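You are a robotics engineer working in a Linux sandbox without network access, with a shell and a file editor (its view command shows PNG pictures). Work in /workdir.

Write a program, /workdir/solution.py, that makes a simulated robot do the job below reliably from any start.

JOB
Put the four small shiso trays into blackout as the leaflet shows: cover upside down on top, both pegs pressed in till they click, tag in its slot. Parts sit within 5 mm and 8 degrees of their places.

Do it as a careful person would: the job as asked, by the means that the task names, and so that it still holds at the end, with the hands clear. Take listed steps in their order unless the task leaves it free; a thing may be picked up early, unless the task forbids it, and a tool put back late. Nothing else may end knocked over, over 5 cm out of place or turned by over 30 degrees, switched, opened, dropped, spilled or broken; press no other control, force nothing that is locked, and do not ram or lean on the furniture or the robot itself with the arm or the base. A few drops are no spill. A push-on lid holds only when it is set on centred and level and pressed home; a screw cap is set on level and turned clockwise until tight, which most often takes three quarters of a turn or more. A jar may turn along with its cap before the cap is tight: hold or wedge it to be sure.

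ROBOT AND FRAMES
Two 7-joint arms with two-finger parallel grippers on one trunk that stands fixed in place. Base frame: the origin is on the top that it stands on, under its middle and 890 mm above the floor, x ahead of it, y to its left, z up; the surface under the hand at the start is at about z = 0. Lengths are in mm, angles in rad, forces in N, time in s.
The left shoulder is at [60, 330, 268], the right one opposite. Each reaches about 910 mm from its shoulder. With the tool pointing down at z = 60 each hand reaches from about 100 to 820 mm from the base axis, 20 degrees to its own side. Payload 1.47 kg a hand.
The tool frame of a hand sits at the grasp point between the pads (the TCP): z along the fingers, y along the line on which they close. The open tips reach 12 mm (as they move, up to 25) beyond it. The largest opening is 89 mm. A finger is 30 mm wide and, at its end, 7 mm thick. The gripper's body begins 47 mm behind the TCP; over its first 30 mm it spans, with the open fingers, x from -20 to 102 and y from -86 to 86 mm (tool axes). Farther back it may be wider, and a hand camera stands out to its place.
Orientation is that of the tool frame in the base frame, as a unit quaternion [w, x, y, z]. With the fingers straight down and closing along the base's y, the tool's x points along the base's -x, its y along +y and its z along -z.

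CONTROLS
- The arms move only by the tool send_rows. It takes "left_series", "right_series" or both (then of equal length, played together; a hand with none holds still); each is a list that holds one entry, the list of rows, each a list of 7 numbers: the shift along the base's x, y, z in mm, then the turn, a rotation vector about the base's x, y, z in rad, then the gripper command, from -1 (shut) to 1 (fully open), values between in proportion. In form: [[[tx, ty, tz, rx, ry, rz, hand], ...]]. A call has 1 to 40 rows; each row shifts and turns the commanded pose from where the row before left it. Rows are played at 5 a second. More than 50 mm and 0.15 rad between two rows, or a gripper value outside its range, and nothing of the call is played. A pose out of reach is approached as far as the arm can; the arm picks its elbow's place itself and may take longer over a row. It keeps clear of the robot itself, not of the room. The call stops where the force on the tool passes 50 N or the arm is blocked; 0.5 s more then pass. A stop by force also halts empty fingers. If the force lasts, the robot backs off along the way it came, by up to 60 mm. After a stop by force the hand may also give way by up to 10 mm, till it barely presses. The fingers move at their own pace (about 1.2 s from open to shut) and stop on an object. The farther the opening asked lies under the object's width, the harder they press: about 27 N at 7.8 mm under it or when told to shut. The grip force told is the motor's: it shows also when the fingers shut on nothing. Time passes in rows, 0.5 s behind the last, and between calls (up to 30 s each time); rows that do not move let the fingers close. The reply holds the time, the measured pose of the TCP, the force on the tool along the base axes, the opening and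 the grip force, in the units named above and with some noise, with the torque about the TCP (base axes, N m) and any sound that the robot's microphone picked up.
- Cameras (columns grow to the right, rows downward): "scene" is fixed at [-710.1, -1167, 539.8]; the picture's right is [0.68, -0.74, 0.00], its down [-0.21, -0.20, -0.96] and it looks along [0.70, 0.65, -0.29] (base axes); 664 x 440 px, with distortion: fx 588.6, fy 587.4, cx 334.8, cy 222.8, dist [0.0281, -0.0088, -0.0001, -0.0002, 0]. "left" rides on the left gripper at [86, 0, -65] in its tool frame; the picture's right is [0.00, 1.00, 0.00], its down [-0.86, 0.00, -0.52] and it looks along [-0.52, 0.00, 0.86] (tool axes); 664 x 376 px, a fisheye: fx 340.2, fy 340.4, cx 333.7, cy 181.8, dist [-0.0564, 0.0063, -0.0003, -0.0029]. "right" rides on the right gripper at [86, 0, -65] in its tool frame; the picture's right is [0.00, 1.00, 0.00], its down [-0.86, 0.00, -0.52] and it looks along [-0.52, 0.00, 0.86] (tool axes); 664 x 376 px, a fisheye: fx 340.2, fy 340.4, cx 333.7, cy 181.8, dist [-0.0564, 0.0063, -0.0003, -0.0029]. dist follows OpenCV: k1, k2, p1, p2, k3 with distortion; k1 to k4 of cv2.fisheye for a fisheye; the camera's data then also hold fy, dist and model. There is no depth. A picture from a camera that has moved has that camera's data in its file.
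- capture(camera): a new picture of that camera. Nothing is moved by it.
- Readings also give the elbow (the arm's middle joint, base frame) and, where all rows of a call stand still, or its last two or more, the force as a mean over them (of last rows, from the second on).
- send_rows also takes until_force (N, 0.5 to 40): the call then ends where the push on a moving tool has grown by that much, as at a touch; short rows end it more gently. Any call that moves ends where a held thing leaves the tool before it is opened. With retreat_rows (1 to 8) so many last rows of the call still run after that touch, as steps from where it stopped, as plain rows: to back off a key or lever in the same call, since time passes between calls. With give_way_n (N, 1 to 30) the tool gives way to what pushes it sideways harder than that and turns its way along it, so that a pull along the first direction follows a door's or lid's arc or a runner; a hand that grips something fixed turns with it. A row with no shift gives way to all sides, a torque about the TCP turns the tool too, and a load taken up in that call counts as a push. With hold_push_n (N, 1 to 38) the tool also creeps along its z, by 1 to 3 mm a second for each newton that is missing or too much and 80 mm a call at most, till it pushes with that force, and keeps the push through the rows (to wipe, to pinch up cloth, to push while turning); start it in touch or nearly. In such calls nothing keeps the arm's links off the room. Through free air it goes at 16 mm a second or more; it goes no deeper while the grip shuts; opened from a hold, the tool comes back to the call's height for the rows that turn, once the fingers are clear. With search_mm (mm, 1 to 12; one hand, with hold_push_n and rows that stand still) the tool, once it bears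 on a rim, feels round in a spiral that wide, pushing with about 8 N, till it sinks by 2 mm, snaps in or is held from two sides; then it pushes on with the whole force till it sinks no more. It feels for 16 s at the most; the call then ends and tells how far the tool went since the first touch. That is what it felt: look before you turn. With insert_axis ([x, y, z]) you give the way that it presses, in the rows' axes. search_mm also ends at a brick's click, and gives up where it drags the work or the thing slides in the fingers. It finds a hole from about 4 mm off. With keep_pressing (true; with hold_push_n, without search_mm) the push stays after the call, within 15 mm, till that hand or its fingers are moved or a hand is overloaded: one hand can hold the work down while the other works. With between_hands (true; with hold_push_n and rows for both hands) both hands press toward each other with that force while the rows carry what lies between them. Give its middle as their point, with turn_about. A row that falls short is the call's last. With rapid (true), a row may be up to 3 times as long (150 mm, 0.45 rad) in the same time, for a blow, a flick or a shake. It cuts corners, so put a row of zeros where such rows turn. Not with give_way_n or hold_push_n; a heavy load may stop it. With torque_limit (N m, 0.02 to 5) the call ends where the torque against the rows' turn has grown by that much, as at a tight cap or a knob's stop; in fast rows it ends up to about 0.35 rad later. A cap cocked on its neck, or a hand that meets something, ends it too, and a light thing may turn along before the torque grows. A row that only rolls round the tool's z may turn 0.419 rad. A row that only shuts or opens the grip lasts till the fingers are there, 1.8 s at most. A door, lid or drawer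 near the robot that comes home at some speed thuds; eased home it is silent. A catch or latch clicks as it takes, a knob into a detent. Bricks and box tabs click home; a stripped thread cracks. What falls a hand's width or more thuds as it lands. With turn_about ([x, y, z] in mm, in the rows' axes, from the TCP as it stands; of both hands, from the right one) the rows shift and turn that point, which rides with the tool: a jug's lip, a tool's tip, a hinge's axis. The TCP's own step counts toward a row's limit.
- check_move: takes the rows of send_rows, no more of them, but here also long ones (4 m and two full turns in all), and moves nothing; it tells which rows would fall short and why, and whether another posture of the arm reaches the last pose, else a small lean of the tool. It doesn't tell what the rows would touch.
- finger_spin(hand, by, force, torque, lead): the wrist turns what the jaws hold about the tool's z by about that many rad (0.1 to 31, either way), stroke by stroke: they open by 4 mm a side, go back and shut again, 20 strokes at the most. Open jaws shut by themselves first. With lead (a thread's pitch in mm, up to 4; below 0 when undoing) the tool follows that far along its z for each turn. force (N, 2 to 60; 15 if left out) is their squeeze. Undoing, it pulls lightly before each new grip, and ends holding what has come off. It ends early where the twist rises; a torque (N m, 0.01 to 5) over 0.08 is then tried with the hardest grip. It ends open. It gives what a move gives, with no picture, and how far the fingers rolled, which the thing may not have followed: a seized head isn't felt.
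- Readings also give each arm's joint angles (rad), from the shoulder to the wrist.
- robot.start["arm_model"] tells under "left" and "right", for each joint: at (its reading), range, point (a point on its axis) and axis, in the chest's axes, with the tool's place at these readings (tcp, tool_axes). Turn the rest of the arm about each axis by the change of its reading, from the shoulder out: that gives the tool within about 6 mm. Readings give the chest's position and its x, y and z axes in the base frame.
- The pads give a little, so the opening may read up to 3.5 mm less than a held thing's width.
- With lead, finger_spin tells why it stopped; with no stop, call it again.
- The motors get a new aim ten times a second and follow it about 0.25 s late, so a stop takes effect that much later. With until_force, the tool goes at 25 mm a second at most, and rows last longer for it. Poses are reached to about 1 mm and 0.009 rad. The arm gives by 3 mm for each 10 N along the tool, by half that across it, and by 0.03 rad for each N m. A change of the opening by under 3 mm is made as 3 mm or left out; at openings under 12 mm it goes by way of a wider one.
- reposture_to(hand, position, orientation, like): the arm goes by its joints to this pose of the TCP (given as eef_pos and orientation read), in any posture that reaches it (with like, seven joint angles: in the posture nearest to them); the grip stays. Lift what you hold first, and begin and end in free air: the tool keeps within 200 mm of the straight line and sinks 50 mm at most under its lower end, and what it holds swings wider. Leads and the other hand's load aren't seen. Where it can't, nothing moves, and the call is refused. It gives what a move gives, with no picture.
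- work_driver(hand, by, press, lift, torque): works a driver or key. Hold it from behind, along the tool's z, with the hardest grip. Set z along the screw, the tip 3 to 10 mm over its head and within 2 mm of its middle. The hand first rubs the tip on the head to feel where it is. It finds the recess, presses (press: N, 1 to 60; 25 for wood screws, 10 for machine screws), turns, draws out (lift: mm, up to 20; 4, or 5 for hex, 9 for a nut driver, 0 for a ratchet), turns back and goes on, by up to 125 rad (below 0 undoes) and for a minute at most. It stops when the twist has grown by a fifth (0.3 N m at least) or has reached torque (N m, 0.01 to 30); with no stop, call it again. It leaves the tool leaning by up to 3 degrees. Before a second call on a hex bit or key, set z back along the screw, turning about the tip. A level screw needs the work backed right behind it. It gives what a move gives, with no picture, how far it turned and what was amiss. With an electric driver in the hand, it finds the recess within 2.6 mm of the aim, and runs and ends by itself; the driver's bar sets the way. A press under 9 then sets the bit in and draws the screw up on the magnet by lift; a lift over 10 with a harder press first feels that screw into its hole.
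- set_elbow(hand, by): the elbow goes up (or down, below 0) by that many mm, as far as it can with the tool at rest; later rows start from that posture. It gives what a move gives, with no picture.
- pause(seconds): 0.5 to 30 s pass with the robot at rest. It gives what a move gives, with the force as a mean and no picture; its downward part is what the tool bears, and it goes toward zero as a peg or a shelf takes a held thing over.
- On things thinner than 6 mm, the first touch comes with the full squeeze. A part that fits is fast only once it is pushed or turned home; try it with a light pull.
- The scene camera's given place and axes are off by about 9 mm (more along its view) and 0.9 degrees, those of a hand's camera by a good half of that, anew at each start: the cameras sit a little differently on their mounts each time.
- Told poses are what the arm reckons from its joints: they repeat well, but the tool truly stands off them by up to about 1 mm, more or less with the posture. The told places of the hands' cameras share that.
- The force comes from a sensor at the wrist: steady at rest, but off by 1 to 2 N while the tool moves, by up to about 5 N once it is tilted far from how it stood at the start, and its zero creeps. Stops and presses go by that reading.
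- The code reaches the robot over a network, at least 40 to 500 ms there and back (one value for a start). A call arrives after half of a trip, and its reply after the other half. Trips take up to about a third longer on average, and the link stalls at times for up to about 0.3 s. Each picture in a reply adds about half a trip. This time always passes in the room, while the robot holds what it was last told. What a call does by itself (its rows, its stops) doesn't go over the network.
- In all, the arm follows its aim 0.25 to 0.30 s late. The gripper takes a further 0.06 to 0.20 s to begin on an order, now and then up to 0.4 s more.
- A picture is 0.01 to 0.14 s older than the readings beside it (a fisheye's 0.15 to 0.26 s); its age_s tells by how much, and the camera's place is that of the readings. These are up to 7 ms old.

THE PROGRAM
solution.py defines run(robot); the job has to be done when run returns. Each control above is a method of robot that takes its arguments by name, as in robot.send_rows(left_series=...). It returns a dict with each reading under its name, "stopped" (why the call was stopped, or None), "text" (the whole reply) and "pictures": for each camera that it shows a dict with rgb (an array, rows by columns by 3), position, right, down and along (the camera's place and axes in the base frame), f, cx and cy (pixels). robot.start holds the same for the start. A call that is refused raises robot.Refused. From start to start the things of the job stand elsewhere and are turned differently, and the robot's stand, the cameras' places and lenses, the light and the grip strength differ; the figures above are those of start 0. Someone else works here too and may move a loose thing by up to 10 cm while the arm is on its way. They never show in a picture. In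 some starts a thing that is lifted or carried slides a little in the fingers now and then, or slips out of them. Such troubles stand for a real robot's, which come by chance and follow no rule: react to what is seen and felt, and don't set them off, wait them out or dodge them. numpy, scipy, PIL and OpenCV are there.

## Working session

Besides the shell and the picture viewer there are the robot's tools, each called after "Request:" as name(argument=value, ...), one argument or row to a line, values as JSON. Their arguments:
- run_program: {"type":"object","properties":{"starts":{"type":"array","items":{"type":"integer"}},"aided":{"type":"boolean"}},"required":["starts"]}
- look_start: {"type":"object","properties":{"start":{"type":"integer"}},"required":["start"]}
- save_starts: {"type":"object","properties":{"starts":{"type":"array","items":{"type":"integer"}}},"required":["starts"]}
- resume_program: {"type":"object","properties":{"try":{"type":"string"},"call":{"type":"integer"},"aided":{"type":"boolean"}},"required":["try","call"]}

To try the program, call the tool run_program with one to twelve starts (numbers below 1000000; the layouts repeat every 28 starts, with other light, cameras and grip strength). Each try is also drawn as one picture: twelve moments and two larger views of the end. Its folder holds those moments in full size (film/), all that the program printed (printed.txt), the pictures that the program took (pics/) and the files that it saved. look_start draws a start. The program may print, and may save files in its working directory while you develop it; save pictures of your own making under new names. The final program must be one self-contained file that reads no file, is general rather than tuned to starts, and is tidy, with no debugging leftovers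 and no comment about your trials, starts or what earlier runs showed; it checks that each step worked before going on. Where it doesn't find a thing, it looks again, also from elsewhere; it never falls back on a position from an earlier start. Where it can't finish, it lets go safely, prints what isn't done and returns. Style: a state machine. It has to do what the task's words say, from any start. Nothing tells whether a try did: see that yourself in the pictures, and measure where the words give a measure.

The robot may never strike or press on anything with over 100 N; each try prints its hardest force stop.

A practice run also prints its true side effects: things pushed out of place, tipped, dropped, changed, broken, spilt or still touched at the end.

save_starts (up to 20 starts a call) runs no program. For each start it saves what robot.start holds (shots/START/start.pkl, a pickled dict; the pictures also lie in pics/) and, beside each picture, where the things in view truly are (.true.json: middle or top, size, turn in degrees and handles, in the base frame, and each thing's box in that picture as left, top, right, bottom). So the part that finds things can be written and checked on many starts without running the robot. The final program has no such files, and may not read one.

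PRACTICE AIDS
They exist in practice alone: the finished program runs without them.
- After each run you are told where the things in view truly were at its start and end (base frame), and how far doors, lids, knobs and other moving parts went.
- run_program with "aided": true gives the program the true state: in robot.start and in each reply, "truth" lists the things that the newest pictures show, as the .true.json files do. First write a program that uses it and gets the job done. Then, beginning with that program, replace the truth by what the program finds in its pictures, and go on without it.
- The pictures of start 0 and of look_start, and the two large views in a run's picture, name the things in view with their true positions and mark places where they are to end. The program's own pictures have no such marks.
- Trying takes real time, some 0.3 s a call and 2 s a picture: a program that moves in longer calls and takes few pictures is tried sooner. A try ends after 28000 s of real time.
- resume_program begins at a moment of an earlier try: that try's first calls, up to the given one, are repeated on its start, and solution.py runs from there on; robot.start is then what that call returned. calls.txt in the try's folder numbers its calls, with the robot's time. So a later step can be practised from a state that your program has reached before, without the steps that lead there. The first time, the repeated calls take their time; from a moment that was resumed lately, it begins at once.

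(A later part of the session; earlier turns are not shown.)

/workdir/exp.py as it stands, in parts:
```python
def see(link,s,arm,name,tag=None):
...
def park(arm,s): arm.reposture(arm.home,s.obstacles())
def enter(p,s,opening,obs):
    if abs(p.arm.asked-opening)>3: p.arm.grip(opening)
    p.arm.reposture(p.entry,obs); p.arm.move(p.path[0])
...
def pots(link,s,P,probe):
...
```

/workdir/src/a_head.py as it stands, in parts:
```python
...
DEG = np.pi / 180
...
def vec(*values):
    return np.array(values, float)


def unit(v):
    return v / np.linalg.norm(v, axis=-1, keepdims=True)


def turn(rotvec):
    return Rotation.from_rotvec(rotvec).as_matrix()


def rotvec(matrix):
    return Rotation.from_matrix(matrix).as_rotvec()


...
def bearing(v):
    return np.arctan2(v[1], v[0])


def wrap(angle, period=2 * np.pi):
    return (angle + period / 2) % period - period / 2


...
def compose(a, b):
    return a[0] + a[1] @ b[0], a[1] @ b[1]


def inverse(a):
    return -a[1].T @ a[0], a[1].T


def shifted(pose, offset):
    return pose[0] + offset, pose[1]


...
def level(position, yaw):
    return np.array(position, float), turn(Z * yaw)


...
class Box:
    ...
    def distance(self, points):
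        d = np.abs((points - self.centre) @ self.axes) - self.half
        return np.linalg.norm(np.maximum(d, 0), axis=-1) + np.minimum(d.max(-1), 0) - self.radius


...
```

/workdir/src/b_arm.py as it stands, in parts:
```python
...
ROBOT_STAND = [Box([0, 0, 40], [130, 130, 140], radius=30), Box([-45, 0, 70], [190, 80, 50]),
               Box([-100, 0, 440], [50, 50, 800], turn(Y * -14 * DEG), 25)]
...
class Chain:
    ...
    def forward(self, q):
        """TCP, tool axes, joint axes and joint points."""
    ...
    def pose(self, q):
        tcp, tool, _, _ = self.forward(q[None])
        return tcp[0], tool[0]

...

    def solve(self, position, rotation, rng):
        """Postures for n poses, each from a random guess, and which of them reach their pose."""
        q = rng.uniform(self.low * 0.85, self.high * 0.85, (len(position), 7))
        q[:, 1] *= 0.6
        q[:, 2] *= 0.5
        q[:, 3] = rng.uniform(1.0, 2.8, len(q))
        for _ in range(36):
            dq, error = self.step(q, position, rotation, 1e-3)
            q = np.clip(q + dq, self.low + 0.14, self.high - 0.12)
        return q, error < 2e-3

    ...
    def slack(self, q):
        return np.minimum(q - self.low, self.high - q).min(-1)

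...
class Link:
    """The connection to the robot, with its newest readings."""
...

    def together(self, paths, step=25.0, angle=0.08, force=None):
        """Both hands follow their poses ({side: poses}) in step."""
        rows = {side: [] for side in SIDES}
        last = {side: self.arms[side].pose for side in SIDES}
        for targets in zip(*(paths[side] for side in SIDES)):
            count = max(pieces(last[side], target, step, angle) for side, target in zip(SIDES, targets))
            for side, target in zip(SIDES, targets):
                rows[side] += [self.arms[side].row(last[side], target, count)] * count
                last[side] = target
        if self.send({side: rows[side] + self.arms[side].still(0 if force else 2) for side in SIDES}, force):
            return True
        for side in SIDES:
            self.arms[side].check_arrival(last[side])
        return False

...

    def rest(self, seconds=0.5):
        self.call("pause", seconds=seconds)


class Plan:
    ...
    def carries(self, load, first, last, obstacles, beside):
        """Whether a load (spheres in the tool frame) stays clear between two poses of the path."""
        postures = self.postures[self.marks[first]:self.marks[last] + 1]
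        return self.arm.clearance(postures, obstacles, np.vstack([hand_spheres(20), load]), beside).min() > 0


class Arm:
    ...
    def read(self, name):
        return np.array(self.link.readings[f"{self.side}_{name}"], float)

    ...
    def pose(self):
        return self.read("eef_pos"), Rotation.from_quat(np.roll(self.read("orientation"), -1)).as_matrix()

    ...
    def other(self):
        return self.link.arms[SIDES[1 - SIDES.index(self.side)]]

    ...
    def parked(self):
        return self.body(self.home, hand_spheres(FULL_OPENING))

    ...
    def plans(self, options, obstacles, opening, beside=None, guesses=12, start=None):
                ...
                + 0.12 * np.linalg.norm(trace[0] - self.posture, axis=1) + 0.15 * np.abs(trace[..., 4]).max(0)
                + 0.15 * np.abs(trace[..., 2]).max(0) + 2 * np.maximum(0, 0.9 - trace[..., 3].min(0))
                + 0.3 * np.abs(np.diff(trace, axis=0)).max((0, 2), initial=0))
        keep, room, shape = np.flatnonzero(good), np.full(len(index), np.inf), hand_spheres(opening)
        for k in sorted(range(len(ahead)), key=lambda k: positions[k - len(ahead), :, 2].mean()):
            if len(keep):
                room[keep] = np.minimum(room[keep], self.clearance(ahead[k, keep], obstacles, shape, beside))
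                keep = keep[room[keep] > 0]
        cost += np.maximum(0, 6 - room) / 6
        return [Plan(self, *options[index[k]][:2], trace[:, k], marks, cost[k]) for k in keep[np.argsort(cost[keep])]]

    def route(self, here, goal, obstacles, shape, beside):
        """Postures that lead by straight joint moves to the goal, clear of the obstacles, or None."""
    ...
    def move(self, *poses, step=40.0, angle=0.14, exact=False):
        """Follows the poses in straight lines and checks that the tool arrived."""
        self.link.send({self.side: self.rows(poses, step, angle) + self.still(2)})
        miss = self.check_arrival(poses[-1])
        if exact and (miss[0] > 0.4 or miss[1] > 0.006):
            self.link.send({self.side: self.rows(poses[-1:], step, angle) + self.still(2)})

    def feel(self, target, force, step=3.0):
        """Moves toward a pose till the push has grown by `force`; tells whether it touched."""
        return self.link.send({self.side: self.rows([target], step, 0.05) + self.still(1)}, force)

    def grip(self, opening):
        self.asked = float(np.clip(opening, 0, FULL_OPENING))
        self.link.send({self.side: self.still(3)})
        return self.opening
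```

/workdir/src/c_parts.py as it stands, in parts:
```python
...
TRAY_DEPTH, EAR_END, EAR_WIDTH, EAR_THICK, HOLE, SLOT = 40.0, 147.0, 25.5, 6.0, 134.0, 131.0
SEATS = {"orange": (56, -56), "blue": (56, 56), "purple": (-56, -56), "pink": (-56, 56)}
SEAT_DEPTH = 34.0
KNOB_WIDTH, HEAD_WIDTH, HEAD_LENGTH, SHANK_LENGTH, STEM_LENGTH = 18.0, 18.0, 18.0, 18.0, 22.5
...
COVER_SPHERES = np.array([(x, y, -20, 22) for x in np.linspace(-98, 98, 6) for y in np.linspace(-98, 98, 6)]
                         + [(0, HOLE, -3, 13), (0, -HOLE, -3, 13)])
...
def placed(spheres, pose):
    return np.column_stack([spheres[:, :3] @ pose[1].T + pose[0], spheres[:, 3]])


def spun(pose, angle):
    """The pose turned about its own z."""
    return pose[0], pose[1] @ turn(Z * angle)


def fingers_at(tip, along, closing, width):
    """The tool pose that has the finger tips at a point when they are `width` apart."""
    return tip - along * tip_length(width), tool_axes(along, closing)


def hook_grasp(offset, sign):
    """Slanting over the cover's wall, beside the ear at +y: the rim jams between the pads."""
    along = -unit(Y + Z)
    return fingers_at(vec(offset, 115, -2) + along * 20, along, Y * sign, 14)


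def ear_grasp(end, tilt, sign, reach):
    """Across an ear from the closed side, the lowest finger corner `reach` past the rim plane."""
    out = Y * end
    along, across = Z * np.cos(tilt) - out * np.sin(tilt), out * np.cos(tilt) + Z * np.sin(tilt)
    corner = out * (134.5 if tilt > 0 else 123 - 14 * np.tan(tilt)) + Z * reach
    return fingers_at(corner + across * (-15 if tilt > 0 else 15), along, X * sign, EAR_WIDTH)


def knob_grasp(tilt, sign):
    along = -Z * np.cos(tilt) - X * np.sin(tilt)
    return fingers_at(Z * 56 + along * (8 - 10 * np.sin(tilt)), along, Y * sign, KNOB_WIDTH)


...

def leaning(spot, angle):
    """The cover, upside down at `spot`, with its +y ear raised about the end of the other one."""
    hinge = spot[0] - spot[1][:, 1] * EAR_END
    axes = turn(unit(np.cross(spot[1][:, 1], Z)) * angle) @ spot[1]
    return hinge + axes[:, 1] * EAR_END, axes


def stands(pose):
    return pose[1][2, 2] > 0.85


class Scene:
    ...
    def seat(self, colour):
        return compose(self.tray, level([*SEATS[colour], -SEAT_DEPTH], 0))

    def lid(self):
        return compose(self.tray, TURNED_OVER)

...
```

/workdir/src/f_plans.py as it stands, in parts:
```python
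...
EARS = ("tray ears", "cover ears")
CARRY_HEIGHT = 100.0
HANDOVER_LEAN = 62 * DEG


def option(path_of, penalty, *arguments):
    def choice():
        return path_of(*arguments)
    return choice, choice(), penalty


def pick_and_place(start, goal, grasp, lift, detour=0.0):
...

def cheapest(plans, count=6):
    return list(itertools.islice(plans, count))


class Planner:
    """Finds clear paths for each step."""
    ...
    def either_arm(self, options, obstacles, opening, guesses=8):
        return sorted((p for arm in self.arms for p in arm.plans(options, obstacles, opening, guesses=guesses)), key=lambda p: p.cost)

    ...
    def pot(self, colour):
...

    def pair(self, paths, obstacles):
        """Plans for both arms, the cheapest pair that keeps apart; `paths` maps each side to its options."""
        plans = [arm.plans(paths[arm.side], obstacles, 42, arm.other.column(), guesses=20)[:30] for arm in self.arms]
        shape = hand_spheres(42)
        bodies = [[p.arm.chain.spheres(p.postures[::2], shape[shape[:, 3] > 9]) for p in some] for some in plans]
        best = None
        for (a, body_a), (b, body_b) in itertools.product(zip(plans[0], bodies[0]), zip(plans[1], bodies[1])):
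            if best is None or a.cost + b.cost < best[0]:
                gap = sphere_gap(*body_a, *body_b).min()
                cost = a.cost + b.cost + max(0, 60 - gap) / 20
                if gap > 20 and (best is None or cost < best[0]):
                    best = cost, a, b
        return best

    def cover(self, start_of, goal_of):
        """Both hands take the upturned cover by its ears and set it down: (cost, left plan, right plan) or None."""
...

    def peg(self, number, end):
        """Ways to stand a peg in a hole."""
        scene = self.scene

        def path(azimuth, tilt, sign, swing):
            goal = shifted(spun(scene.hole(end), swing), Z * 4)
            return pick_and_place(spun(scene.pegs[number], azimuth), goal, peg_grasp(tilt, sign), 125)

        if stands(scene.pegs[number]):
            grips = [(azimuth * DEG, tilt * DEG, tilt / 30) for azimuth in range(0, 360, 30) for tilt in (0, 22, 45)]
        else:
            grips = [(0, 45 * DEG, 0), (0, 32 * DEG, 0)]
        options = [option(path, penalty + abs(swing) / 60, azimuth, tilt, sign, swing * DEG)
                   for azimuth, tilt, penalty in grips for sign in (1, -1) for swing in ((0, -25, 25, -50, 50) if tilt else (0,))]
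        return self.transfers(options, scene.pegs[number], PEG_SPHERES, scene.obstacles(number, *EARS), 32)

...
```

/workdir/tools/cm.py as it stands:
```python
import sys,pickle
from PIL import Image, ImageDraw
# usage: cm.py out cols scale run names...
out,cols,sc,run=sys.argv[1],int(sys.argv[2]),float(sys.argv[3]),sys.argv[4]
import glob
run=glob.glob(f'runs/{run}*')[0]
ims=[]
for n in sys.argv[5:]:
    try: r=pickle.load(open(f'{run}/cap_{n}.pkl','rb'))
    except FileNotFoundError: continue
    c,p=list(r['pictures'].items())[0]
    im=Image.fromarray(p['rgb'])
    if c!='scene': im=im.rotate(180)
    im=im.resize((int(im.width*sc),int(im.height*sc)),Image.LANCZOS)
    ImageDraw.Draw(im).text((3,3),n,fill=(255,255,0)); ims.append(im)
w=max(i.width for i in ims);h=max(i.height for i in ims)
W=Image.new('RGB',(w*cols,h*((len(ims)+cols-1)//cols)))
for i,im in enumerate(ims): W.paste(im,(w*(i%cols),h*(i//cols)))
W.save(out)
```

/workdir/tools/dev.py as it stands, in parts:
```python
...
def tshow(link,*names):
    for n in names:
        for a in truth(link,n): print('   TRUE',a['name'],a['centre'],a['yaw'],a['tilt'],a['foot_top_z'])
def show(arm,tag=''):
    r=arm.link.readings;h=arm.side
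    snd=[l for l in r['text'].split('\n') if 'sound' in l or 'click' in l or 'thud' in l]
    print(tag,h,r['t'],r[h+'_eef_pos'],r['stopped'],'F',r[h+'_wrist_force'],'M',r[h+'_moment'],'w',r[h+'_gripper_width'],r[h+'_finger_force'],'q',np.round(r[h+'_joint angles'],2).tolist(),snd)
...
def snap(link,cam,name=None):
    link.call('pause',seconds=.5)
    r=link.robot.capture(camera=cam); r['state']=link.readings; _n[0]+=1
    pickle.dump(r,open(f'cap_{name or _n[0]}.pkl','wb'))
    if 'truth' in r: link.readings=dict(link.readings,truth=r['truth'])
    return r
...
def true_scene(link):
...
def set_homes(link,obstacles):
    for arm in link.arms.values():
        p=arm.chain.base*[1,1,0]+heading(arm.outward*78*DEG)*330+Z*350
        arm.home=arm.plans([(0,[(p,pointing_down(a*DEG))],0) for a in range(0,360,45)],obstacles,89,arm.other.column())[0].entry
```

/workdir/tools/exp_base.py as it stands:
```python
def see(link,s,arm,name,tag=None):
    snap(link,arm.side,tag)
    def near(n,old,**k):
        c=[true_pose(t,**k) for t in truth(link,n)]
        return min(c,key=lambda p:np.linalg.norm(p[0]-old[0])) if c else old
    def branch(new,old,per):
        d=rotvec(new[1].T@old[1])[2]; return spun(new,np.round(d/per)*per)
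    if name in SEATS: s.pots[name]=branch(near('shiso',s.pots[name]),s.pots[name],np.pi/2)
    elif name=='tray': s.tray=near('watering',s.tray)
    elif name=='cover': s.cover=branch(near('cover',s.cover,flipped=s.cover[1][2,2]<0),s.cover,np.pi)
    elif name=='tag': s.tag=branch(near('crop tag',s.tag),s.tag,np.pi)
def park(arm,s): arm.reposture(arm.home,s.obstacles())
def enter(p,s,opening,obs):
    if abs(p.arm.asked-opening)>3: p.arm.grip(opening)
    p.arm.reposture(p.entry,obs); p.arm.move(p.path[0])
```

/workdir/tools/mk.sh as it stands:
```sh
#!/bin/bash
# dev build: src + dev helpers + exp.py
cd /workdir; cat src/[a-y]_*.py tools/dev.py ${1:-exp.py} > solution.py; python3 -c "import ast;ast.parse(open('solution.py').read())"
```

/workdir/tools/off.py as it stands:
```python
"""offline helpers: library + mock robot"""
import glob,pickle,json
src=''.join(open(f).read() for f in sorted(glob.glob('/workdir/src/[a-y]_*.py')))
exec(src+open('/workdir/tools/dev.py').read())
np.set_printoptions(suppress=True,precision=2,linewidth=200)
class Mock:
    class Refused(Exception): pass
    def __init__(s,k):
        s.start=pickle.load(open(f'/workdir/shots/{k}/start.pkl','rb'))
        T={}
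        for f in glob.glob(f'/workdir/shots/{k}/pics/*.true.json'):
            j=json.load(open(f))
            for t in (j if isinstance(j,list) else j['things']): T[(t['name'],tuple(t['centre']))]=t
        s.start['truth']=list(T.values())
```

```bash
cd /workdir; cp -r src /tmp/src_ctx2; python3 - <<'E'
import re
p='src/c_parts.py'; s=open(p).read()
a=s.index('def hook_grasp'); b=s.index('def knob_grasp')
s=s[:a]+'''def ear_grasp(angle, sign, reach=8.5):
    """Across the ear at +y, the tips `reach` past the pivot; at 90 degrees the wrist is on the open side."""
    along = -Y * np.cos(angle) - Z * np.sin(angle)
    return fingers_at(PIVOT + along * reach, along, X * sign, EAR_WIDTH)


'''+s[b:]
a=s.index('def leaning'); b=s.index('def stands')
s=s[:a]+'''def raised(pivot, facing, angle):
    """The cover held at `pivot`, turned by `angle` from open side up; half way its open side looks toward `facing`."""
    ear = -facing * np.cos(angle) + Z * np.sin(angle)
    normal = facing * np.sin(angle) + Z * np.cos(angle)
    axes = np.column_stack([np.cross(ear, normal), ear, normal])
    return pivot - axes @ PIVOT, axes


'''+s[b:]
s=s.replace('SEATS = {"orange": (56, -56), "blue": (56, 56), "purple": (-56, -56), "pink": (-56, 56)}\nSEAT_DEPTH = 34.0','SEATS = {"orange": (1, -1), "blue": (1, 1), "purple": (-1, -1), "pink": (-1, 1)}\nSEAT_OFFSET, SEAT_DEPTH = 54.8, 34.0\nPIVOT = vec(0, 138, -3)')
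s=s.replace('level([*SEATS[colour], -SEAT_DEPTH], 0)','level([*vec(*SEATS[colour]) * SEAT_OFFSET, -SEAT_DEPTH], 0)')
open(p,'w').write(s)
p='src/f_plans.py'; s=open(p).read()
a=s.index('    def pair('); b=s.index('    def peg(')
s=s[:a]+'''    def cover(self):
        """Ways to raise the cover by an ear till it hangs, carry it over and lay it down the other way up."""
        scene, obstacles = self.scene, self.scene.obstacles("cover", "cover ears")

        def stations(half, end, long_way, detour, height, tilt, last_tilt):
            rise = raising(spun(scene.cover, half), tilt)
            fall = laying(scene.tray, end, rise[-1][1], last_tilt)
            return rise + carrying(rise[-1], fall[0], long_way, detour, height) + fall

        def path(sign, *way):
            tools = [compose(pose, ear_grasp(angle, sign)) for pose, angle in stations(*way)]
            return [shifted(tools[0], Z * 65), *tools, shifted(tools[-1], Z * 65)]

        def free(way):
            poses = [pose for pose, _ in stations(*way, 0, 0)[RAISED - 1:TRIPPED - 1]]
            spheres = np.vstack([placed(COVER_SPHERES, between(a, b, f)) for a, b in zip(poses, poses[1:]) for f in (0, 0.25, 0.5, 0.75, 1)])
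            return all((box.distance(spheres[:, :3]) > spheres[:, 3]).all() for box in obstacles + ROBOT_STAND)

        plans = []
        for detour in (0, 90, -70):
            options = []
            for way in itertools.product((0, np.pi), (1, -1), (False, True)):
                ends = stations(*way, detour, 0, 0, 0)[RAISED - 1][0], laying(scene.tray, way[1], 0, 0)[0][0]
                swing = abs(swing_between(*ends, way[2]))
                height = next((h for h in (40, 100) if swing < 4.2 and free((*way, detour, h))), None)
                if height:
                    penalty = swing / 5 + np.linalg.norm(ends[0][0] - ends[1][0]) / 800 + height / 300 + abs(detour) / 300
                    options += [option(path, penalty + (tilt + 2 * last) / 100, sign, *way, detour, height, tilt * DEG, last * DEG)
                                for sign in (1, -1) for tilt in (0, 27, 45) for last in (0, 25)]
            plans += cheapest(p for p in self.either_arm(options, scene.obstacles(*EARS, "cover"), 40, 6) if self.clear_of_arms(p))
            if plans and min(p.cost for p in plans) < 3.5:
                break
        return sorted(plans, key=lambda p: p.cost)

    def clear_of_arms(self, plan):
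        """Whether the hanging cover keeps away from both arms."""
        sign, *way = plan.choice.arguments
        for mark in range(RAISED, TRIPPED):
            hung = placed(COVER_SPHERES, inverse(ear_grasp(hanging_angle(self.scene.cover, way[-2]), sign)))
            if not plan.carries(hung, mark, mark + 1, [], plan.arm.other.parked()):
                return False
        return True

'''+s[b:]
s=s.replace('''HANDOVER_LEAN = 62 * DEG
''','''HANGING = 91 * DEG
RAISED, TRIPPED = 5, 10
''')
s=s.replace('''    def choice():
        return path_of(*arguments)
    return choice, choice(), penalty
''','''    def choice():
        return path_of(*arguments)
    choice.arguments = arguments
    return choice, choice(), penalty
''')
s=s.replace('''def cheapest(''','''def between(a, b, fraction):
    return a[0] + (b[0] - a[0]) * fraction, turn(rotvec(b[1] @ a[1].T) * fraction) @ a[1]


def hanging_angle(cover, tilt):
    """The grasp angle to which the cover's weight turns it in the fingers, against their friction."""
    return 26 * DEG - tilt if cover[1][2, 2] > 0 else tilt - 7 * DEG


def raising(cover, tilt):
    """Stations (cover, grasp angle) on which its +y ear is lifted round the other one till it hangs."""
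    up = cover[1][2, 2] > 0
    foot = cover[0] + cover[1] @ (vec(0, -158, -TRAY_DEPTH) if up else vec(0, -EAR_END, 0))
    chord = cover[0] + cover[1] @ PIVOT - foot
    out, slope = unit(chord * [1, 1, 0]), np.arcsin(unit(chord)[2])
    first, last = (90 * DEG - tilt) * (1 if up else -1), hanging_angle(cover, tilt)
    stations = [(cover, first)]
    for angle in (25 * DEG, 46 * DEG, 66 * DEG, HANGING if up else np.pi - HANGING):
        angle = max(angle, slope + 3 * DEG)
        pivot = foot + (out * np.cos(angle) + Z * np.sin(angle)) * np.interp(angle, [slope, 1.2], [np.linalg.norm(chord), 294])
        stations.append((raised(pivot, -out, angle), max(first - angle, last)) if up else
                        (raised(pivot, out, np.pi - angle), min(first + angle, last)))
    return stations


def laying(tray, end, first, last_tilt):
    """Stations on which the hanging cover trips over the end of one ear of the tray and comes down toward `end`."""
    facing = tray[1][:, 1] * end
    trip, last = tray[0] - facing * EAR_END, last_tilt - 90 * DEG
    stations = [(raised(trip - facing * 22 + Z * (EAR_END + PIVOT[1] - 12), facing, HANGING), first)]
    for angle in vec(89, 70, 52, 36, 22, 10, 0) * DEG:
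        length = EAR_END + PIVOT[1] - np.interp(angle / DEG, [20, 60], [0, 12])
        pivot = trip + (facing * np.cos(angle) + Z * np.sin(angle)) * length + (Z * np.cos(angle) - facing * np.sin(angle)) * 3
        stations.append((raised(pivot, facing, np.pi - angle), np.interp(angle / DEG, [0, 89], [last, first])))
    return stations


def swing_between(a, b, long_way):
    swing = wrap(bearing(b[1][:, 2]) - bearing(a[1][:, 2]))
    return swing - 2 * np.pi * np.sign(swing) * long_way


def carrying(first, last, long_way, detour, height):
    """Stations between two hanging ones, with the cover's lower end at `height`."""
    (a, angle), (b, _) = first, last
    swing = swing_between(a, b, long_way)
    return [((vec(*(a[0] + (b[0] - a[0]) * f + X * detour * bend)[:2], height + EAR_END), turn(Z * swing * f) @ a[1]), angle)
            for f, bend in ((0, 0), (1 / 3, 1), (2 / 3, 1), (1, 0))]


def cheapest(''')
open(p,'w').write(s)
p='src/b_arm.py'; s=open(p).read()
a=s.index('    def together('); b=s.index('    def rest(')
s=s[:a]+s[b:]
s=s.replace('''        cost += np.maximum(0, 6 - room) / 6
''','''        cost += np.maximum(0, 6 - room) / 6
        if len(keep):
            cost[keep] += 25 * np.maximum(0, 0.14 - np.min([self.chain.agility(q[keep]) for q in trace[::2]], 0))
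''')
s=s.replace('''    def solve(self''','''    def agility(self, q):
        """How far postures are from a singular one."""
        tcp, _, axes, points = self.forward(q)
        return np.linalg.svd(np.concatenate([np.cross(axes, tcp[:, None] - points) / 300, axes], 2), compute_uv=False)[:, -1]

    def solve(self''')
open(p,'w').write(s)
E
cat > /tmp/t4.py <<'E'
exec(open('/workdir/tools/off.py').read())
import sys
for k in map(int,sys.argv[1:]):
    link=Link(Mock(k)); s=true_scene(link); set_homes(link,s.obstacles()); P=Planner(link,s)
    for a in link.arms.values(): link.readings=dict(link.readings,**{a.side+'_joint angles':a.home})
    for col in SEATS: s.pots[col]=s.seat(col)
    t0=time.process_time(); ps=P.cover()
    if not ps: print(k,'NONE',f'{time.process_time()-t0:.0f}s',flush=True); continue
    p=ps[0]; print(k,p.arm.side,f'{p.cost:.1f}',np.round(p.choice.arguments,2),f'slack {p.arm.chain.slack(p.postures).min():.2f} agil {p.arm.chain.agility(p.postures).min():.2f} n{len(ps)} {time.process_time()-t0:.0f}s',flush=True)
E
export OMP_NUM_THREADS=1; (python3 /tmp/t4.py $(seq 0 2 27) > /tmp/o1 2>&1 & python3 /tmp/t4.py $(seq 1 2 27) > /tmp/o2 2>&1; wait); sort -n /tmp/o1 /tmp/o2
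```

```text
0 right 1.6 [-1.  0. -1.  0.  0. 40.  0.  0.] slack 0.42 agil 0.22 n6 1s
1 right 3.2 [ 1.    0.   -1.    0.    0.   40.    0.79  0.44] slack 0.73 agil 0.17 n6 1s
2 right 2.7 [ 1.    3.14 -1.    0.    0.   40.    0.47  0.  ] slack 0.74 agil 0.33 n6 1s
3 right 2.0 [ 1.    3.14 -1.    0.    0.   40.    0.47  0.  ] slack 0.62 agil 0.20 n6 1s
4 right 3.0 [  1.     3.14  -1.     0.     0.   100.     0.47   0.  ] slack 0.30 agil 0.21 n5 0s
5 right 1.5 [ 1.    3.14  1.    0.    0.   40.    0.    0.  ] slack 0.56 agil 0.24 n6 1s
6 right 3.3 [ -1.     0.    -1.     0.     0.   100.     0.47   0.  ] slack 0.33 agil 0.17 n6 0s
7 right 3.0 [  1.     3.14   1.     0.     0.   100.     0.     0.  ] slack 0.30 agil 0.25 n6 1s
8 right 2.2 [ 1.    0.   -1.    0.    0.   40.    0.47  0.  ] slack 0.63 agil 0.30 n6 1s
9 right 3.0 [ 1.    3.14 -1.    0.    0.   40.    0.79  0.  ] slack 0.70 agil 0.27 n6 1s
10 right 2.7 [ 1.    3.14 -1.    0.    0.   40.    0.47  0.  ] slack 0.76 agil 0.30 n6 1s
11 right 2.6 [ 1.    0.   -1.    0.    0.   40.    0.47  0.  ] slack 0.66 agil 0.35 n6 1s
12 right 5.2 [ 1.  0.  1.  0.  0. 40.  0.  0.] slack 0.10 agil 0.26 n9 2s
13 NONE 2s
14 right 3.2 [ 1.    3.14 -1.    0.    0.   40.    0.47  0.  ] slack 0.45 agil 0.25 n6 1s
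15 right 2.4 [-1.  0. -1.  0.  0. 40.  0.  0.] slack 0.16 agil 0.27 n6 1s
16 right 1.9 [-1.  0.  1.  0.  0. 40.  0.  0.] slack 0.49 agil 0.34 n6 1s
17 NONE 1s
18 right 4.8 [  1.     3.14   1.     0.     0.   100.     0.     0.  ] slack 0.11 agil 0.27 n4 2s
19 left 3.9 [-1.    3.14 -1.    0.    0.   40.    0.    0.44] slack 0.35 agil 0.10 n8 1s
20 right 1.8 [-1.    0.   -1.    0.    0.   40.    0.    0.44] slack 0.61 agil 0.29 n6 1s
21 right 1.7 [-1.    3.14 -1.    0.    0.   40.    0.    0.44] slack 0.26 agil 0.26 n6 1s
22 right 3.5 [ 1.  0. -1.  0.  0. 40.  0.  0.] slack 0.07 agil 0.28 n6 1s
23 right 3.0 [ 1.    3.14 -1.    0.    0.   40.    0.79  0.  ] slack 0.75 agil 0.34 n6 1s
24 right 1.9 [-1.    0.   -1.    0.    0.   40.    0.    0.44] slack 0.61 agil 0.28 n6 1s
25 left 2.2 [-1.    0.   -1.    0.    0.   40.    0.    0.44] slack 0.36 agil 0.19 n3 0s
26 right 4.9 [  1.   0.   1.   0.   0. 100.   0.   0.] slack 0.09 agil 0.26 n2 2s
27 right 3.5 [  1.     3.14  -1.     0.   -70.    40.     0.47   0.  ] slack 0.60 agil 0.40 n18 1s
```

```bash
cd /workdir; cat >> tools/exp_base.py <<'E'
def pots(link,s,P):
    for col in SEATS:
      for attempt in range(3):
        try:
            p=P.pot(col)[0]; a=p.arm; park(a.other,s); enter(p,s,44,s.obstacles())
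            see(link,s,a,col,col+'0'); path=p.choice()
            t=a.feel(path[1],6,step=5); a.grip(0); show(a,'grip')
            a.move(path[2],step=25); a.move(*path[3:5]); snap(link,a.side,col+'2')
            a.move(shifted(path[5],Z*13),step=20,exact=True); t=a.feel(shifted(path[5],-Z*3),3,step=2); print(col,'final',t,a.pose[0]-path[5][0],a.force)
            a.grip(44); a.move(path[6]); s.pots[col]=s.seat(col); see(link,s,a,col,col+'3'); break
        except Slipped as e:
            print('SLIP',e); a.grip(44); a.move(shifted(a.pose,Z*30)); see(link,s,a,col,col+'s')
    tshow(link,'shiso','watering')
def cover(link,s,P):
    for attempt in range(3):
        try:
            p=P.cover()[0]; a=p.arm; print(a.side,p.choice.arguments); park(a.other,s); enter(p,s,40,s.obstacles())
            see(link,s,a,'cover','c0'); path=p.choice()
            t=a.feel(path[1],5,step=5); show(a,f'down {t}'); a.grip(0); show(a,'grip')
            a.move(*path[2:6],step=20,angle=.08); snap(link,a.side,'c1'); show(a,'hang'); tshow(link,'cover')
            a.move(*path[6:10],step=25,angle=.1); snap(link,a.side,'c2'); show(a,'over'); tshow(link,'cover')
            t=a.feel(path[10],3,step=5); show(a,f'low {t}')
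            for k in range(11,17):
                a.move(path[k],step=15,angle=.06); snap(link,a.side,f'c{k}'); show(a,f'k{k}'); tshow(link,'cover','watering')
            a.move(between(path[16],path[17],.8),step=15); t=a.feel(shifted(path[17],-Z*3),4,step=2); show(a,f'touch {t} {path[17][0]}')
            a.grip(40); a.move(path[18]); s.cover=s.lid(); see(link,s,a,'cover','c18'); tshow(link,'cover','watering'); print('tray',s.tray[0]); return
        except Slipped as e:
            print('SLIP',e); a.grip(40); a.move(shifted(a.pose,Z*30)); see(link,s,a,'cover','cs'); tshow(link,'cover')
E
cat > /tmp/e3.py <<'E'
def run(robot):
    link=Link(robot); s=true_scene(link); set_homes(link,s.obstacles()); P=Planner(link,s)
    pots(link,s,P); cover(link,s,P)
    for a in link.arms.values(): park(a,s)
E
cat tools/exp_base.py /tmp/e3.py > exp.py; tools/mk.sh
```

```text
(no output)
```

Request:
run_program(
  starts=[3],
  aided=true,
)

```text
start 3: the program ran to its end; ended at 206 s after 118 calls; force stops 0; side effects: none; picture: runs/018_start3/film.png
truly, at the start (base frame, mm): square watering tray middle [331.0, -180.0, 28.0], turned -90.0 degrees; small shiso tray middle [285.0, 215.0, 40.0], turned -76.0 degrees; small shiso tray middle [423.0, 55.0, 40.0], turned 0.0 degrees; small shiso tray middle [285.0, 55.0, 40.0], turned 91.0 degrees; small shiso tray middle [463.0, 320.0, 32.0], turned -106.0 degrees; square cover tray middle [276.0, -580.0, 28.0], turned 89.0 degrees; crop tag middle [187.0, 200.0, 37.0], turned -90.0 degrees; rim peg middle [187.0, 115.0, 29.0], turned -90.0 degrees; rim peg middle [187.0, 55.0, 29.0], turned -90.0 degrees; misting bottle trigger middle [269.0, 358.0, 184.0], turned to -0.0 degrees (shut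 0.0, open 20.0); misting bottle middle [239.0, 363.0, 114.0], turned 170.0 degrees; tray work board middle [325.0, -200.0, 17.0], turned -90.0 degrees; blackout leaflet middle [600.0, -198.0, 133.0], turned -89.0 degrees
truly, at the end (base frame, mm): square watering tray middle [331.0, -180.0, 28.0], turned -90.0 degrees; small shiso tray middle [394.0, -125.0, 46.0], turned -89.0 degrees; small shiso tray middle [285.0, -125.0, 46.0], turned 0.0 degrees; small shiso tray middle [395.0, -234.0, 46.0], turned 90.0 degrees; small shiso tray middle [285.0, -236.0, 46.0], turned -90.0 degrees; square cover tray middle [339.0, 93.0, 30.0], turned 90.0 degrees; crop tag middle [187.0, 200.0, 37.0], turned -90.0 degrees; rim peg middle [187.0, 115.0, 29.0], turned -90.0 degrees; rim peg middle [187.0, 55.0, 29.0], turned -90.0 degrees; misting bottle middle [239.0, 363.0, 114.0], turned 170.0 degrees
truly, parts that move: misting bottle trigger turns from 0 (shut) to 20 (open) degrees: -0 at the start, -0 to -0 on the way, -0 at the end
0.67, 0.34, 2.33, -0.26, 1.52, 1.72] []
   TRUE square cover tray [339.0, -258.0, 222.0] 90.0 42 [110.0, 335.0]
low False right 164.8 [339.9, -341.6, 336.0] None F [-0.1, -0.4, -1.0] M [-0.04, 0.0, 0.01] w 25.7 28.0 q [-0.14, -0.68, 0.35, 2.34, -0.26, 1.51, 1.72] []
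k11 right 167.7 [339.9, -318.0, 335.6] None F [-0.3, -0.6, -1.6] M [-0.05, -0.02, 0.02] w 25.7 28.2 q [-0.11, -0.65, 0.38, 2.32, -0.23, 1.53, 1.78] []
   TRUE square cover tray [340.0, -234.0, 218.0] 90.0 42 [105.0, 331.0]
   TRUE square watering tray [331.0, -180.0, 28.0] -90.0 0 [8.0, 48.0]
k12 right 171.8 [340.7, -230.4, 321.3] None F [-0.2, -0.5, -1.4] M [-0.05, -0.01, 0.01] w 25.7 27.8 q [-0.08, -0.56, 0.51, 2.24, -0.09, 1.54, 1.92] []
   TRUE square cover tray [339.0, -136.0, 212.0] 90.0 36 [109.0, 315.0]
   TRUE square watering tray [331.0, -180.0, 28.0] -90.0 0 [8.0, 48.0]
k13 right 175.7 [339.2, -155.5, 282.9] None F [0.0, -0.5, -1.5] M [-0.09, 0.01, 0.0] w 25.7 27.9 q [-0.04, -0.47, 0.62, 2.24, 0.03, 1.43, 2.07] []
   TRUE square cover tray [338.0, -50.0, 183.0] 90.0 30 [91.0, 276.0]
   TRUE square watering tray [331.0, -180.0, 28.0] -90.0 0 [8.0, 48.0]
k14 right 179.8 [340.1, -99.1, 231.3] None F [-0.3, -0.3, -1.5] M [-0.13, -0.04, 0.0] w 25.7 27.3 q [-0.03, -0.35, 0.73, 2.28, 0.08, 1.25, 2.19] []
   TRUE square cover tray [339.0, 13.0, 139.0] 90.0 27 [56.0, 223.0]
   TRUE square watering tray [331.0, -180.0, 28.0] -90.0 0 [8.0, 48.0]
k15 right 183.5 [340.7, -62.5, 174.1] None F [-0.1, -0.3, -1.6] M [-0.12, -0.01, -0.01] w 25.7 28.0 q [-0.03, -0.21, 0.81, 2.34, 0.08, 1.03, 2.28] []
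   TRUE square cover tray [339.0, 55.0, 90.0] 90.0 23 [14.0, 165.0]
   TRUE square watering tray [331.0, -180.0, 28.0] -90.0 0 [8.0, 48.0]
k16 right 187.1 [339.1, -45.8, 116.5] None F [-0.2, 0.2, -0.7] M [0.06, -0.04, -0.04] w 25.7 27.8 q [-0.04, -0.06, 0.85, 2.43, 0.01, 0.79, 2.37] []
   TRUE square cover tray [338.0, 82.0, 52.0] 90.0 14 [-3.0, 106.0]
   TRUE square watering tray [331.0, -180.0, 28.0] -90.0 0 [8.0, 48.0]
touch True [340.   -42.    67.56] right 191.0 [340.4, -42.4, 72.2] stopped in row 5 (right hand): the force on the tool changed by as much as was asked; the commanded pose now lies on the row's line, as far along as the tool got F [-0.3, -0.3, 0.8] M [0.01, 0.15, 0.07] w 25.7 27.6 q [-0.04, 0.08, 0.83, 2.48, -0.12, 0.61, 2.47] []
   TRUE square cover tray [339.0, 93.0, 30.0] 90.0 1 [7.0, 53.0]
   TRUE square watering tray [331.0, -180.0, 28.0] -90.0 0 [8.0, 48.0]
tray [ 340. -180.   48.]
```

```bash
cd /workdir; cut -c1-150 runs/018_start3/printed.txt; tail -3 runs/018_start3/calls.txt
```

```text
grip left 17.1 [423.0, 55.0, 82.6] None F [0.1, -0.2, 0.2] M [-0.02, 0.02, 0.0] w 17.6 27.9 q [0.83, 0.18, -0.18, 2.28, 0.05, 0.69, -2.53] []
orange final True [ 0.1  -0.2   1.43] [ 0.1 -0.1  0.1]
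grip left 45.3 [463.5, 320.4, 72.6] None F [0.0, -0.2, 0.3] M [0.03, 0.02, 0.01] w 17.6 27.2 q [0.78, 0.08, -0.75, 2.48, 0.1, 0.61, -2.43] []
blue final True [-0.1  -0.5  -0.17] [ 0.4 -0.2  0.1]
grip right 89.0 [284.5, 216.1, 81.6] None F [0.2, -0.7, -0.3] M [0.04, -0.06, 0.0] w 17.6 27.6 q [0.96, 0.58, 0.26, 1.7, -0.17, 0.89, -0.0] []
purple final True [-0.5  -0.2   8.13] [ 0.  -0.6 -0.4]
grip right 119.9 [284.3, 55.1, 81.6] None F [0.1, -0.3, 0.0] M [0.03, -0.05, -0.01] w 17.6 27.8 q [0.73, 0.16, 0.31, 2.33, -0.07, 0.66, 0.03] []
pink final True [0.1  0.1  1.13] [ 0.   0.  -0.9]
   TRUE small shiso tray [394.0, -125.0, 46.0] -89.0 0 [14.0, 77.0]
   TRUE small shiso tray [285.0, -125.0, 46.0] 0.0 0 [14.0, 77.0]
   TRUE small shiso tray [395.0, -234.0, 46.0] 90.0 0 [14.0, 77.0]
   TRUE small shiso tray [285.0, -236.0, 46.0] -90.0 0 [14.0, 77.0]
   TRUE square watering tray [331.0, -180.0, 28.0] -90.0 0 [8.0, 48.0]
right (1, 3.141592653589793, -1, False, 0, 40, 0.0, 0.0)
down False right 149.9 [274.8, -717.0, 61.4] None F [0.0, 0.0, 0.0] M [0.0, -0.01, -0.01] w 39.7 0.1 q [-0.21, 0.29, -0.84, 2.33, 0.36, 0.64, 0.26] []
grip right 151.8 [274.6, -717.1, 61.6] None F [-1.0, -0.6, 0.5] M [-0.01, -0.03, 0.05] w 25.7 28.3 q [-0.21, 0.29, -0.84, 2.33, 0.36, 0.64, 0.27] []
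hang right 159.0 [279.5, -409.8, 316.5] None F [-0.5, -0.3, -1.7] M [-0.1, -0.04, 0.04] w 25.7 28.2 q [-0.13, -0.93, 0.17, 2.57, -0.33, 1.5, 1.58] []
   TRUE square cover tray [281.0, -325.0, 199.0] 89.0 41 [87.0, 312.0]
over right 163.3 [339.9, -341.3, 340.1] None F [-0.6, -0.7, -1.5] M [-0.04, -0.06, 0.04] w 25.7 28.1 q [-0.14, -0.67, 0.34, 2.33, -0.26, 1.52, 1.72] [
   TRUE square cover tray [339.0, -258.0, 222.0] 90.0 42 [110.0, 335.0]
low False right 164.8 [339.9, -341.6, 336.0] None F [-0.1, -0.4, -1.0] M [-0.04, 0.0, 0.01] w 25.7 28.0 q [-0.14, -0.68, 0.35, 2.34, -0.26, 1.51, 1.72
k11 right 167.7 [339.9, -318.0, 335.6] None F [-0.3, -0.6, -1.6] M [-0.05, -0.02, 0.02] w 25.7 28.2 q [-0.11, -0.65, 0.38, 2.32, -0.23, 1.53, 1.78] []
   TRUE square cover tray [340.0, -234.0, 218.0] 90.0 42 [105.0, 331.0]
   TRUE square watering tray [331.0, -180.0, 28.0] -90.0 0 [8.0, 48.0]
k12 right 171.8 [340.7, -230.4, 321.3] None F [-0.2, -0.5, -1.4] M [-0.05, -0.01, 0.01] w 25.7 27.8 q [-0.08, -0.56, 0.51, 2.24, -0.09, 1.54, 1.92] []
   TRUE square cover tray [339.0, -136.0, 212.0] 90.0 36 [109.0, 315.0]
   TRUE square watering tray [331.0, -180.0, 28.0] -90.0 0 [8.0, 48.0]
k13 right 175.7 [339.2, -155.5, 282.9] None F [0.0, -0.5, -1.5] M [-0.09, 0.01, 0.0] w 25.7 27.9 q [-0.04, -0.47, 0.62, 2.24, 0.03, 1.43, 2.07] []
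   TRUE square cover tray [338.0, -50.0, 183.0] 90.0 30 [91.0, 276.0]
   TRUE square watering tray [331.0, -180.0, 28.0] -90.0 0 [8.0, 48.0]
k14 right 179.8 [340.1, -99.1, 231.3] None F [-0.3, -0.3, -1.5] M [-0.13, -0.04, 0.0] w 25.7 27.3 q [-0.03, -0.35, 0.73, 2.28, 0.08, 1.25, 2.19] []
   TRUE square cover tray [339.0, 13.0, 139.0] 90.0 27 [56.0, 223.0]
   TRUE square watering tray [331.0, -180.0, 28.0] -90.0 0 [8.0, 48.0]
k15 right 183.5 [340.7, -62.5, 174.1] None F [-0.1, -0.3, -1.6] M [-0.12, -0.01, -0.01] w 25.7 28.0 q [-0.03, -0.21, 0.81, 2.34, 0.08, 1.03, 2.28] []
   TRUE square cover tray [339.0, 55.0, 90.0] 90.0 23 [14.0, 165.0]
   TRUE square watering tray [331.0, -180.0, 28.0] -90.0 0 [8.0, 48.0]
k16 right 187.1 [339.1, -45.8, 116.5] None F [-0.2, 0.2, -0.7] M [0.06, -0.04, -0.04] w 25.7 27.8 q [-0.04, -0.06, 0.85, 2.43, 0.01, 0.79, 2.37] []
   TRUE square cover tray [338.0, 82.0, 52.0] 90.0 14 [-3.0, 106.0]
   TRUE square watering tray [331.0, -180.0, 28.0] -90.0 0 [8.0, 48.0]
touch True [340.   -42.    67.56] right 191.0 [340.4, -42.4, 72.2] stopped in row 5 (right hand): the force on the tool changed by as much as was aske
   TRUE square cover tray [339.0, 93.0, 30.0] 90.0 1 [7.0, 53.0]
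   TRUE square watering tray [331.0, -180.0, 28.0] -90.0 0 [8.0, 48.0]
tray [ 340. -180.   48.]
116 199.9 s reposture_to
117 202.7 s reposture_to
118 205.4 s reposture_to
```

```bash
cd /workdir
cat > /tmp/e4.py <<'E'
def run(robot):
    link=Link(robot); s=true_scene(link); set_homes(link,s.obstacles()); P=Planner(link,s)
    L,R=link.arms['left'],link.arms['right']
    park(L,s)
    obs=s.obstacles('cover','cover ears')
    c=s.cover if (s.cover[1][:,1]@Y)<0 else spun(s.cover,np.pi)
    def g(y,z,sign=1): return compose(c,fingers_at(vec(0,y,z),-Z,X*sign,EAR_WIDTH))
    p=R.plans([(sg,[shifted(g(150,-10,sg),Z*60),g(150,-10,sg),g(137,-10,sg)],0) for sg in (1,-1)],obs,42,guesses=30)[0]; sg=p.choice
    enter(p,s,42,s.obstacles()); snap(link,'right','v0')
    for y,z in ((160,-10),(157,-10),(154,-10),(151,-10),(148,-10),(140,-10),(140,1),(140,0),(140,-1),(140,-2)):
        R.move(g(y,z,sg),step=10,exact=True); w=R.grip(0); print('edge',y-15,'z',z,compose(inverse(c),R.pose)[0],w); R.grip(40); R.move(shifted(g(y,z,sg),Z*20))
    snap(link,'right','v1'); tshow(link,'cover')
    R.move(g(140,-10,sg),step=10); R.grip(32)
    for y in (137,136,135,134,133,132):
        R.move(g(y,-10,sg),step=2,exact=True); snap(link,'right',f'y{y}'); print(y,compose(inverse(c),R.pose)[0],R.force); tshow(link,'cover')
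E
cat tools/exp_base.py /tmp/e4.py > exp.py; tools/mk.sh
```

```text
(no output)
```

Request:
run_program(
  starts=[3],
  aided=true,
)

```text
start 3: the program crashed; ended at 39 s after 21 calls; force stops 0; side effects: none; picture: runs/019_start3/film.png
truly, at the start (base frame, mm): square watering tray middle [331.0, -180.0, 28.0], turned -90.0 degrees; small shiso tray middle [285.0, 215.0, 40.0], turned -76.0 degrees; small shiso tray middle [423.0, 55.0, 40.0], turned 0.0 degrees; small shiso tray middle [285.0, 55.0, 40.0], turned 91.0 degrees; small shiso tray middle [463.0, 320.0, 32.0], turned -106.0 degrees; square cover tray middle [276.0, -580.0, 28.0], turned 89.0 degrees; crop tag middle [187.0, 200.0, 37.0], turned -90.0 degrees; rim peg middle [187.0, 115.0, 29.0], turned -90.0 degrees; rim peg middle [187.0, 55.0, 29.0], turned -90.0 degrees; misting bottle trigger middle [269.0, 358.0, 184.0], turned to -0.0 degrees (shut 0.0, open 20.0); misting bottle middle [239.0, 363.0, 114.0], turned 170.0 degrees; tray work board middle [325.0, -200.0, 17.0], turned -90.0 degrees; blackout leaflet middle [600.0, -198.0, 133.0], turned -89.0 degrees
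truly, at the end (base frame, mm): square watering tray middle [331.0, -180.0, 28.0], turned -90.0 degrees; small shiso tray middle [285.0, 215.0, 40.0], turned -76.0 degrees; small shiso tray middle [423.0, 55.0, 40.0], turned 0.0 degrees; small shiso tray middle [285.0, 55.0, 40.0], turned 91.0 degrees; small shiso tray middle [463.0, 320.0, 32.0], turned -106.0 degrees; square cover tray middle [276.0, -572.0, 28.0], turned 89.0 degrees; crop tag middle [187.0, 200.0, 37.0], turned -90.0 degrees; rim peg middle [187.0, 115.0, 29.0], turned -90.0 degrees; rim peg middle [187.0, 55.0, 29.0], turned -90.0 degrees; misting bottle trigger middle [269.0, 358.0, 184.0], turned to -0.0 degrees (shut 0.0, open 20.0); misting bottle middle [239.0, 363.0, 114.0], turned 170.0 degrees
truly, parts that move: misting bottle trigger turns from 0 (shut) to 20 (open) degrees: -0 at the start, -0 to -0 on the way, -0 at the end
edge 145 z -10 [  0.39 161.03  15.  ] 0.0
edge 142 z -10 [  0.76 157.14  15.3 ] 0.0
Traceback (most recent call last):
  File "solution.py", line 877, in run
    R.move(g(y,z,sg),step=10,exact=True); w=R.grip(0); print('edge',y-15,'z',z,compose(inverse(c),R.pose)[0],w); R.grip(40); R.move(shifted(g(y,z,sg),Z*20))
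                                            ~~~~~~^^^
  File "solution.py", line 473, in grip
    self.link.send({self.side: self.still(3)})
    ~~~~~~~~~~~~~~^^^^^^^^^^^^^^^^^^^^^^^^^^^^
  File "solution.py", line 264, in send
    raise Slipped(stopped)
<run_path>.Slipped: stopped in row 3 (right hand): the held thing left the tool; the commanded pose is now the measured one
```

```bash
cd /workdir; cut -c1-150 runs/019_start3/printed.txt | head -12;  python3 tools/cm.py view/e.png 2 1 019 v0 y137 y134 y132
```

```text
edge 145 z -10 [  0.39 161.03  15.  ] 0.0
edge 142 z -10 [  0.76 157.14  15.3 ] 0.0
Traceback (most recent call last):
  File "solution.py", line 877, in run
    R.move(g(y,z,sg),step=10,exact=True); w=R.grip(0); print('edge',y-15,'z',z,compose(inverse(c),R.pose)[0],w); R.grip(40); R.move(shifted(g(y,z,sg),
                                            ~~~~~~^^^
  File "solution.py", line 473, in grip
    self.link.send({self.side: self.still(3)})
```

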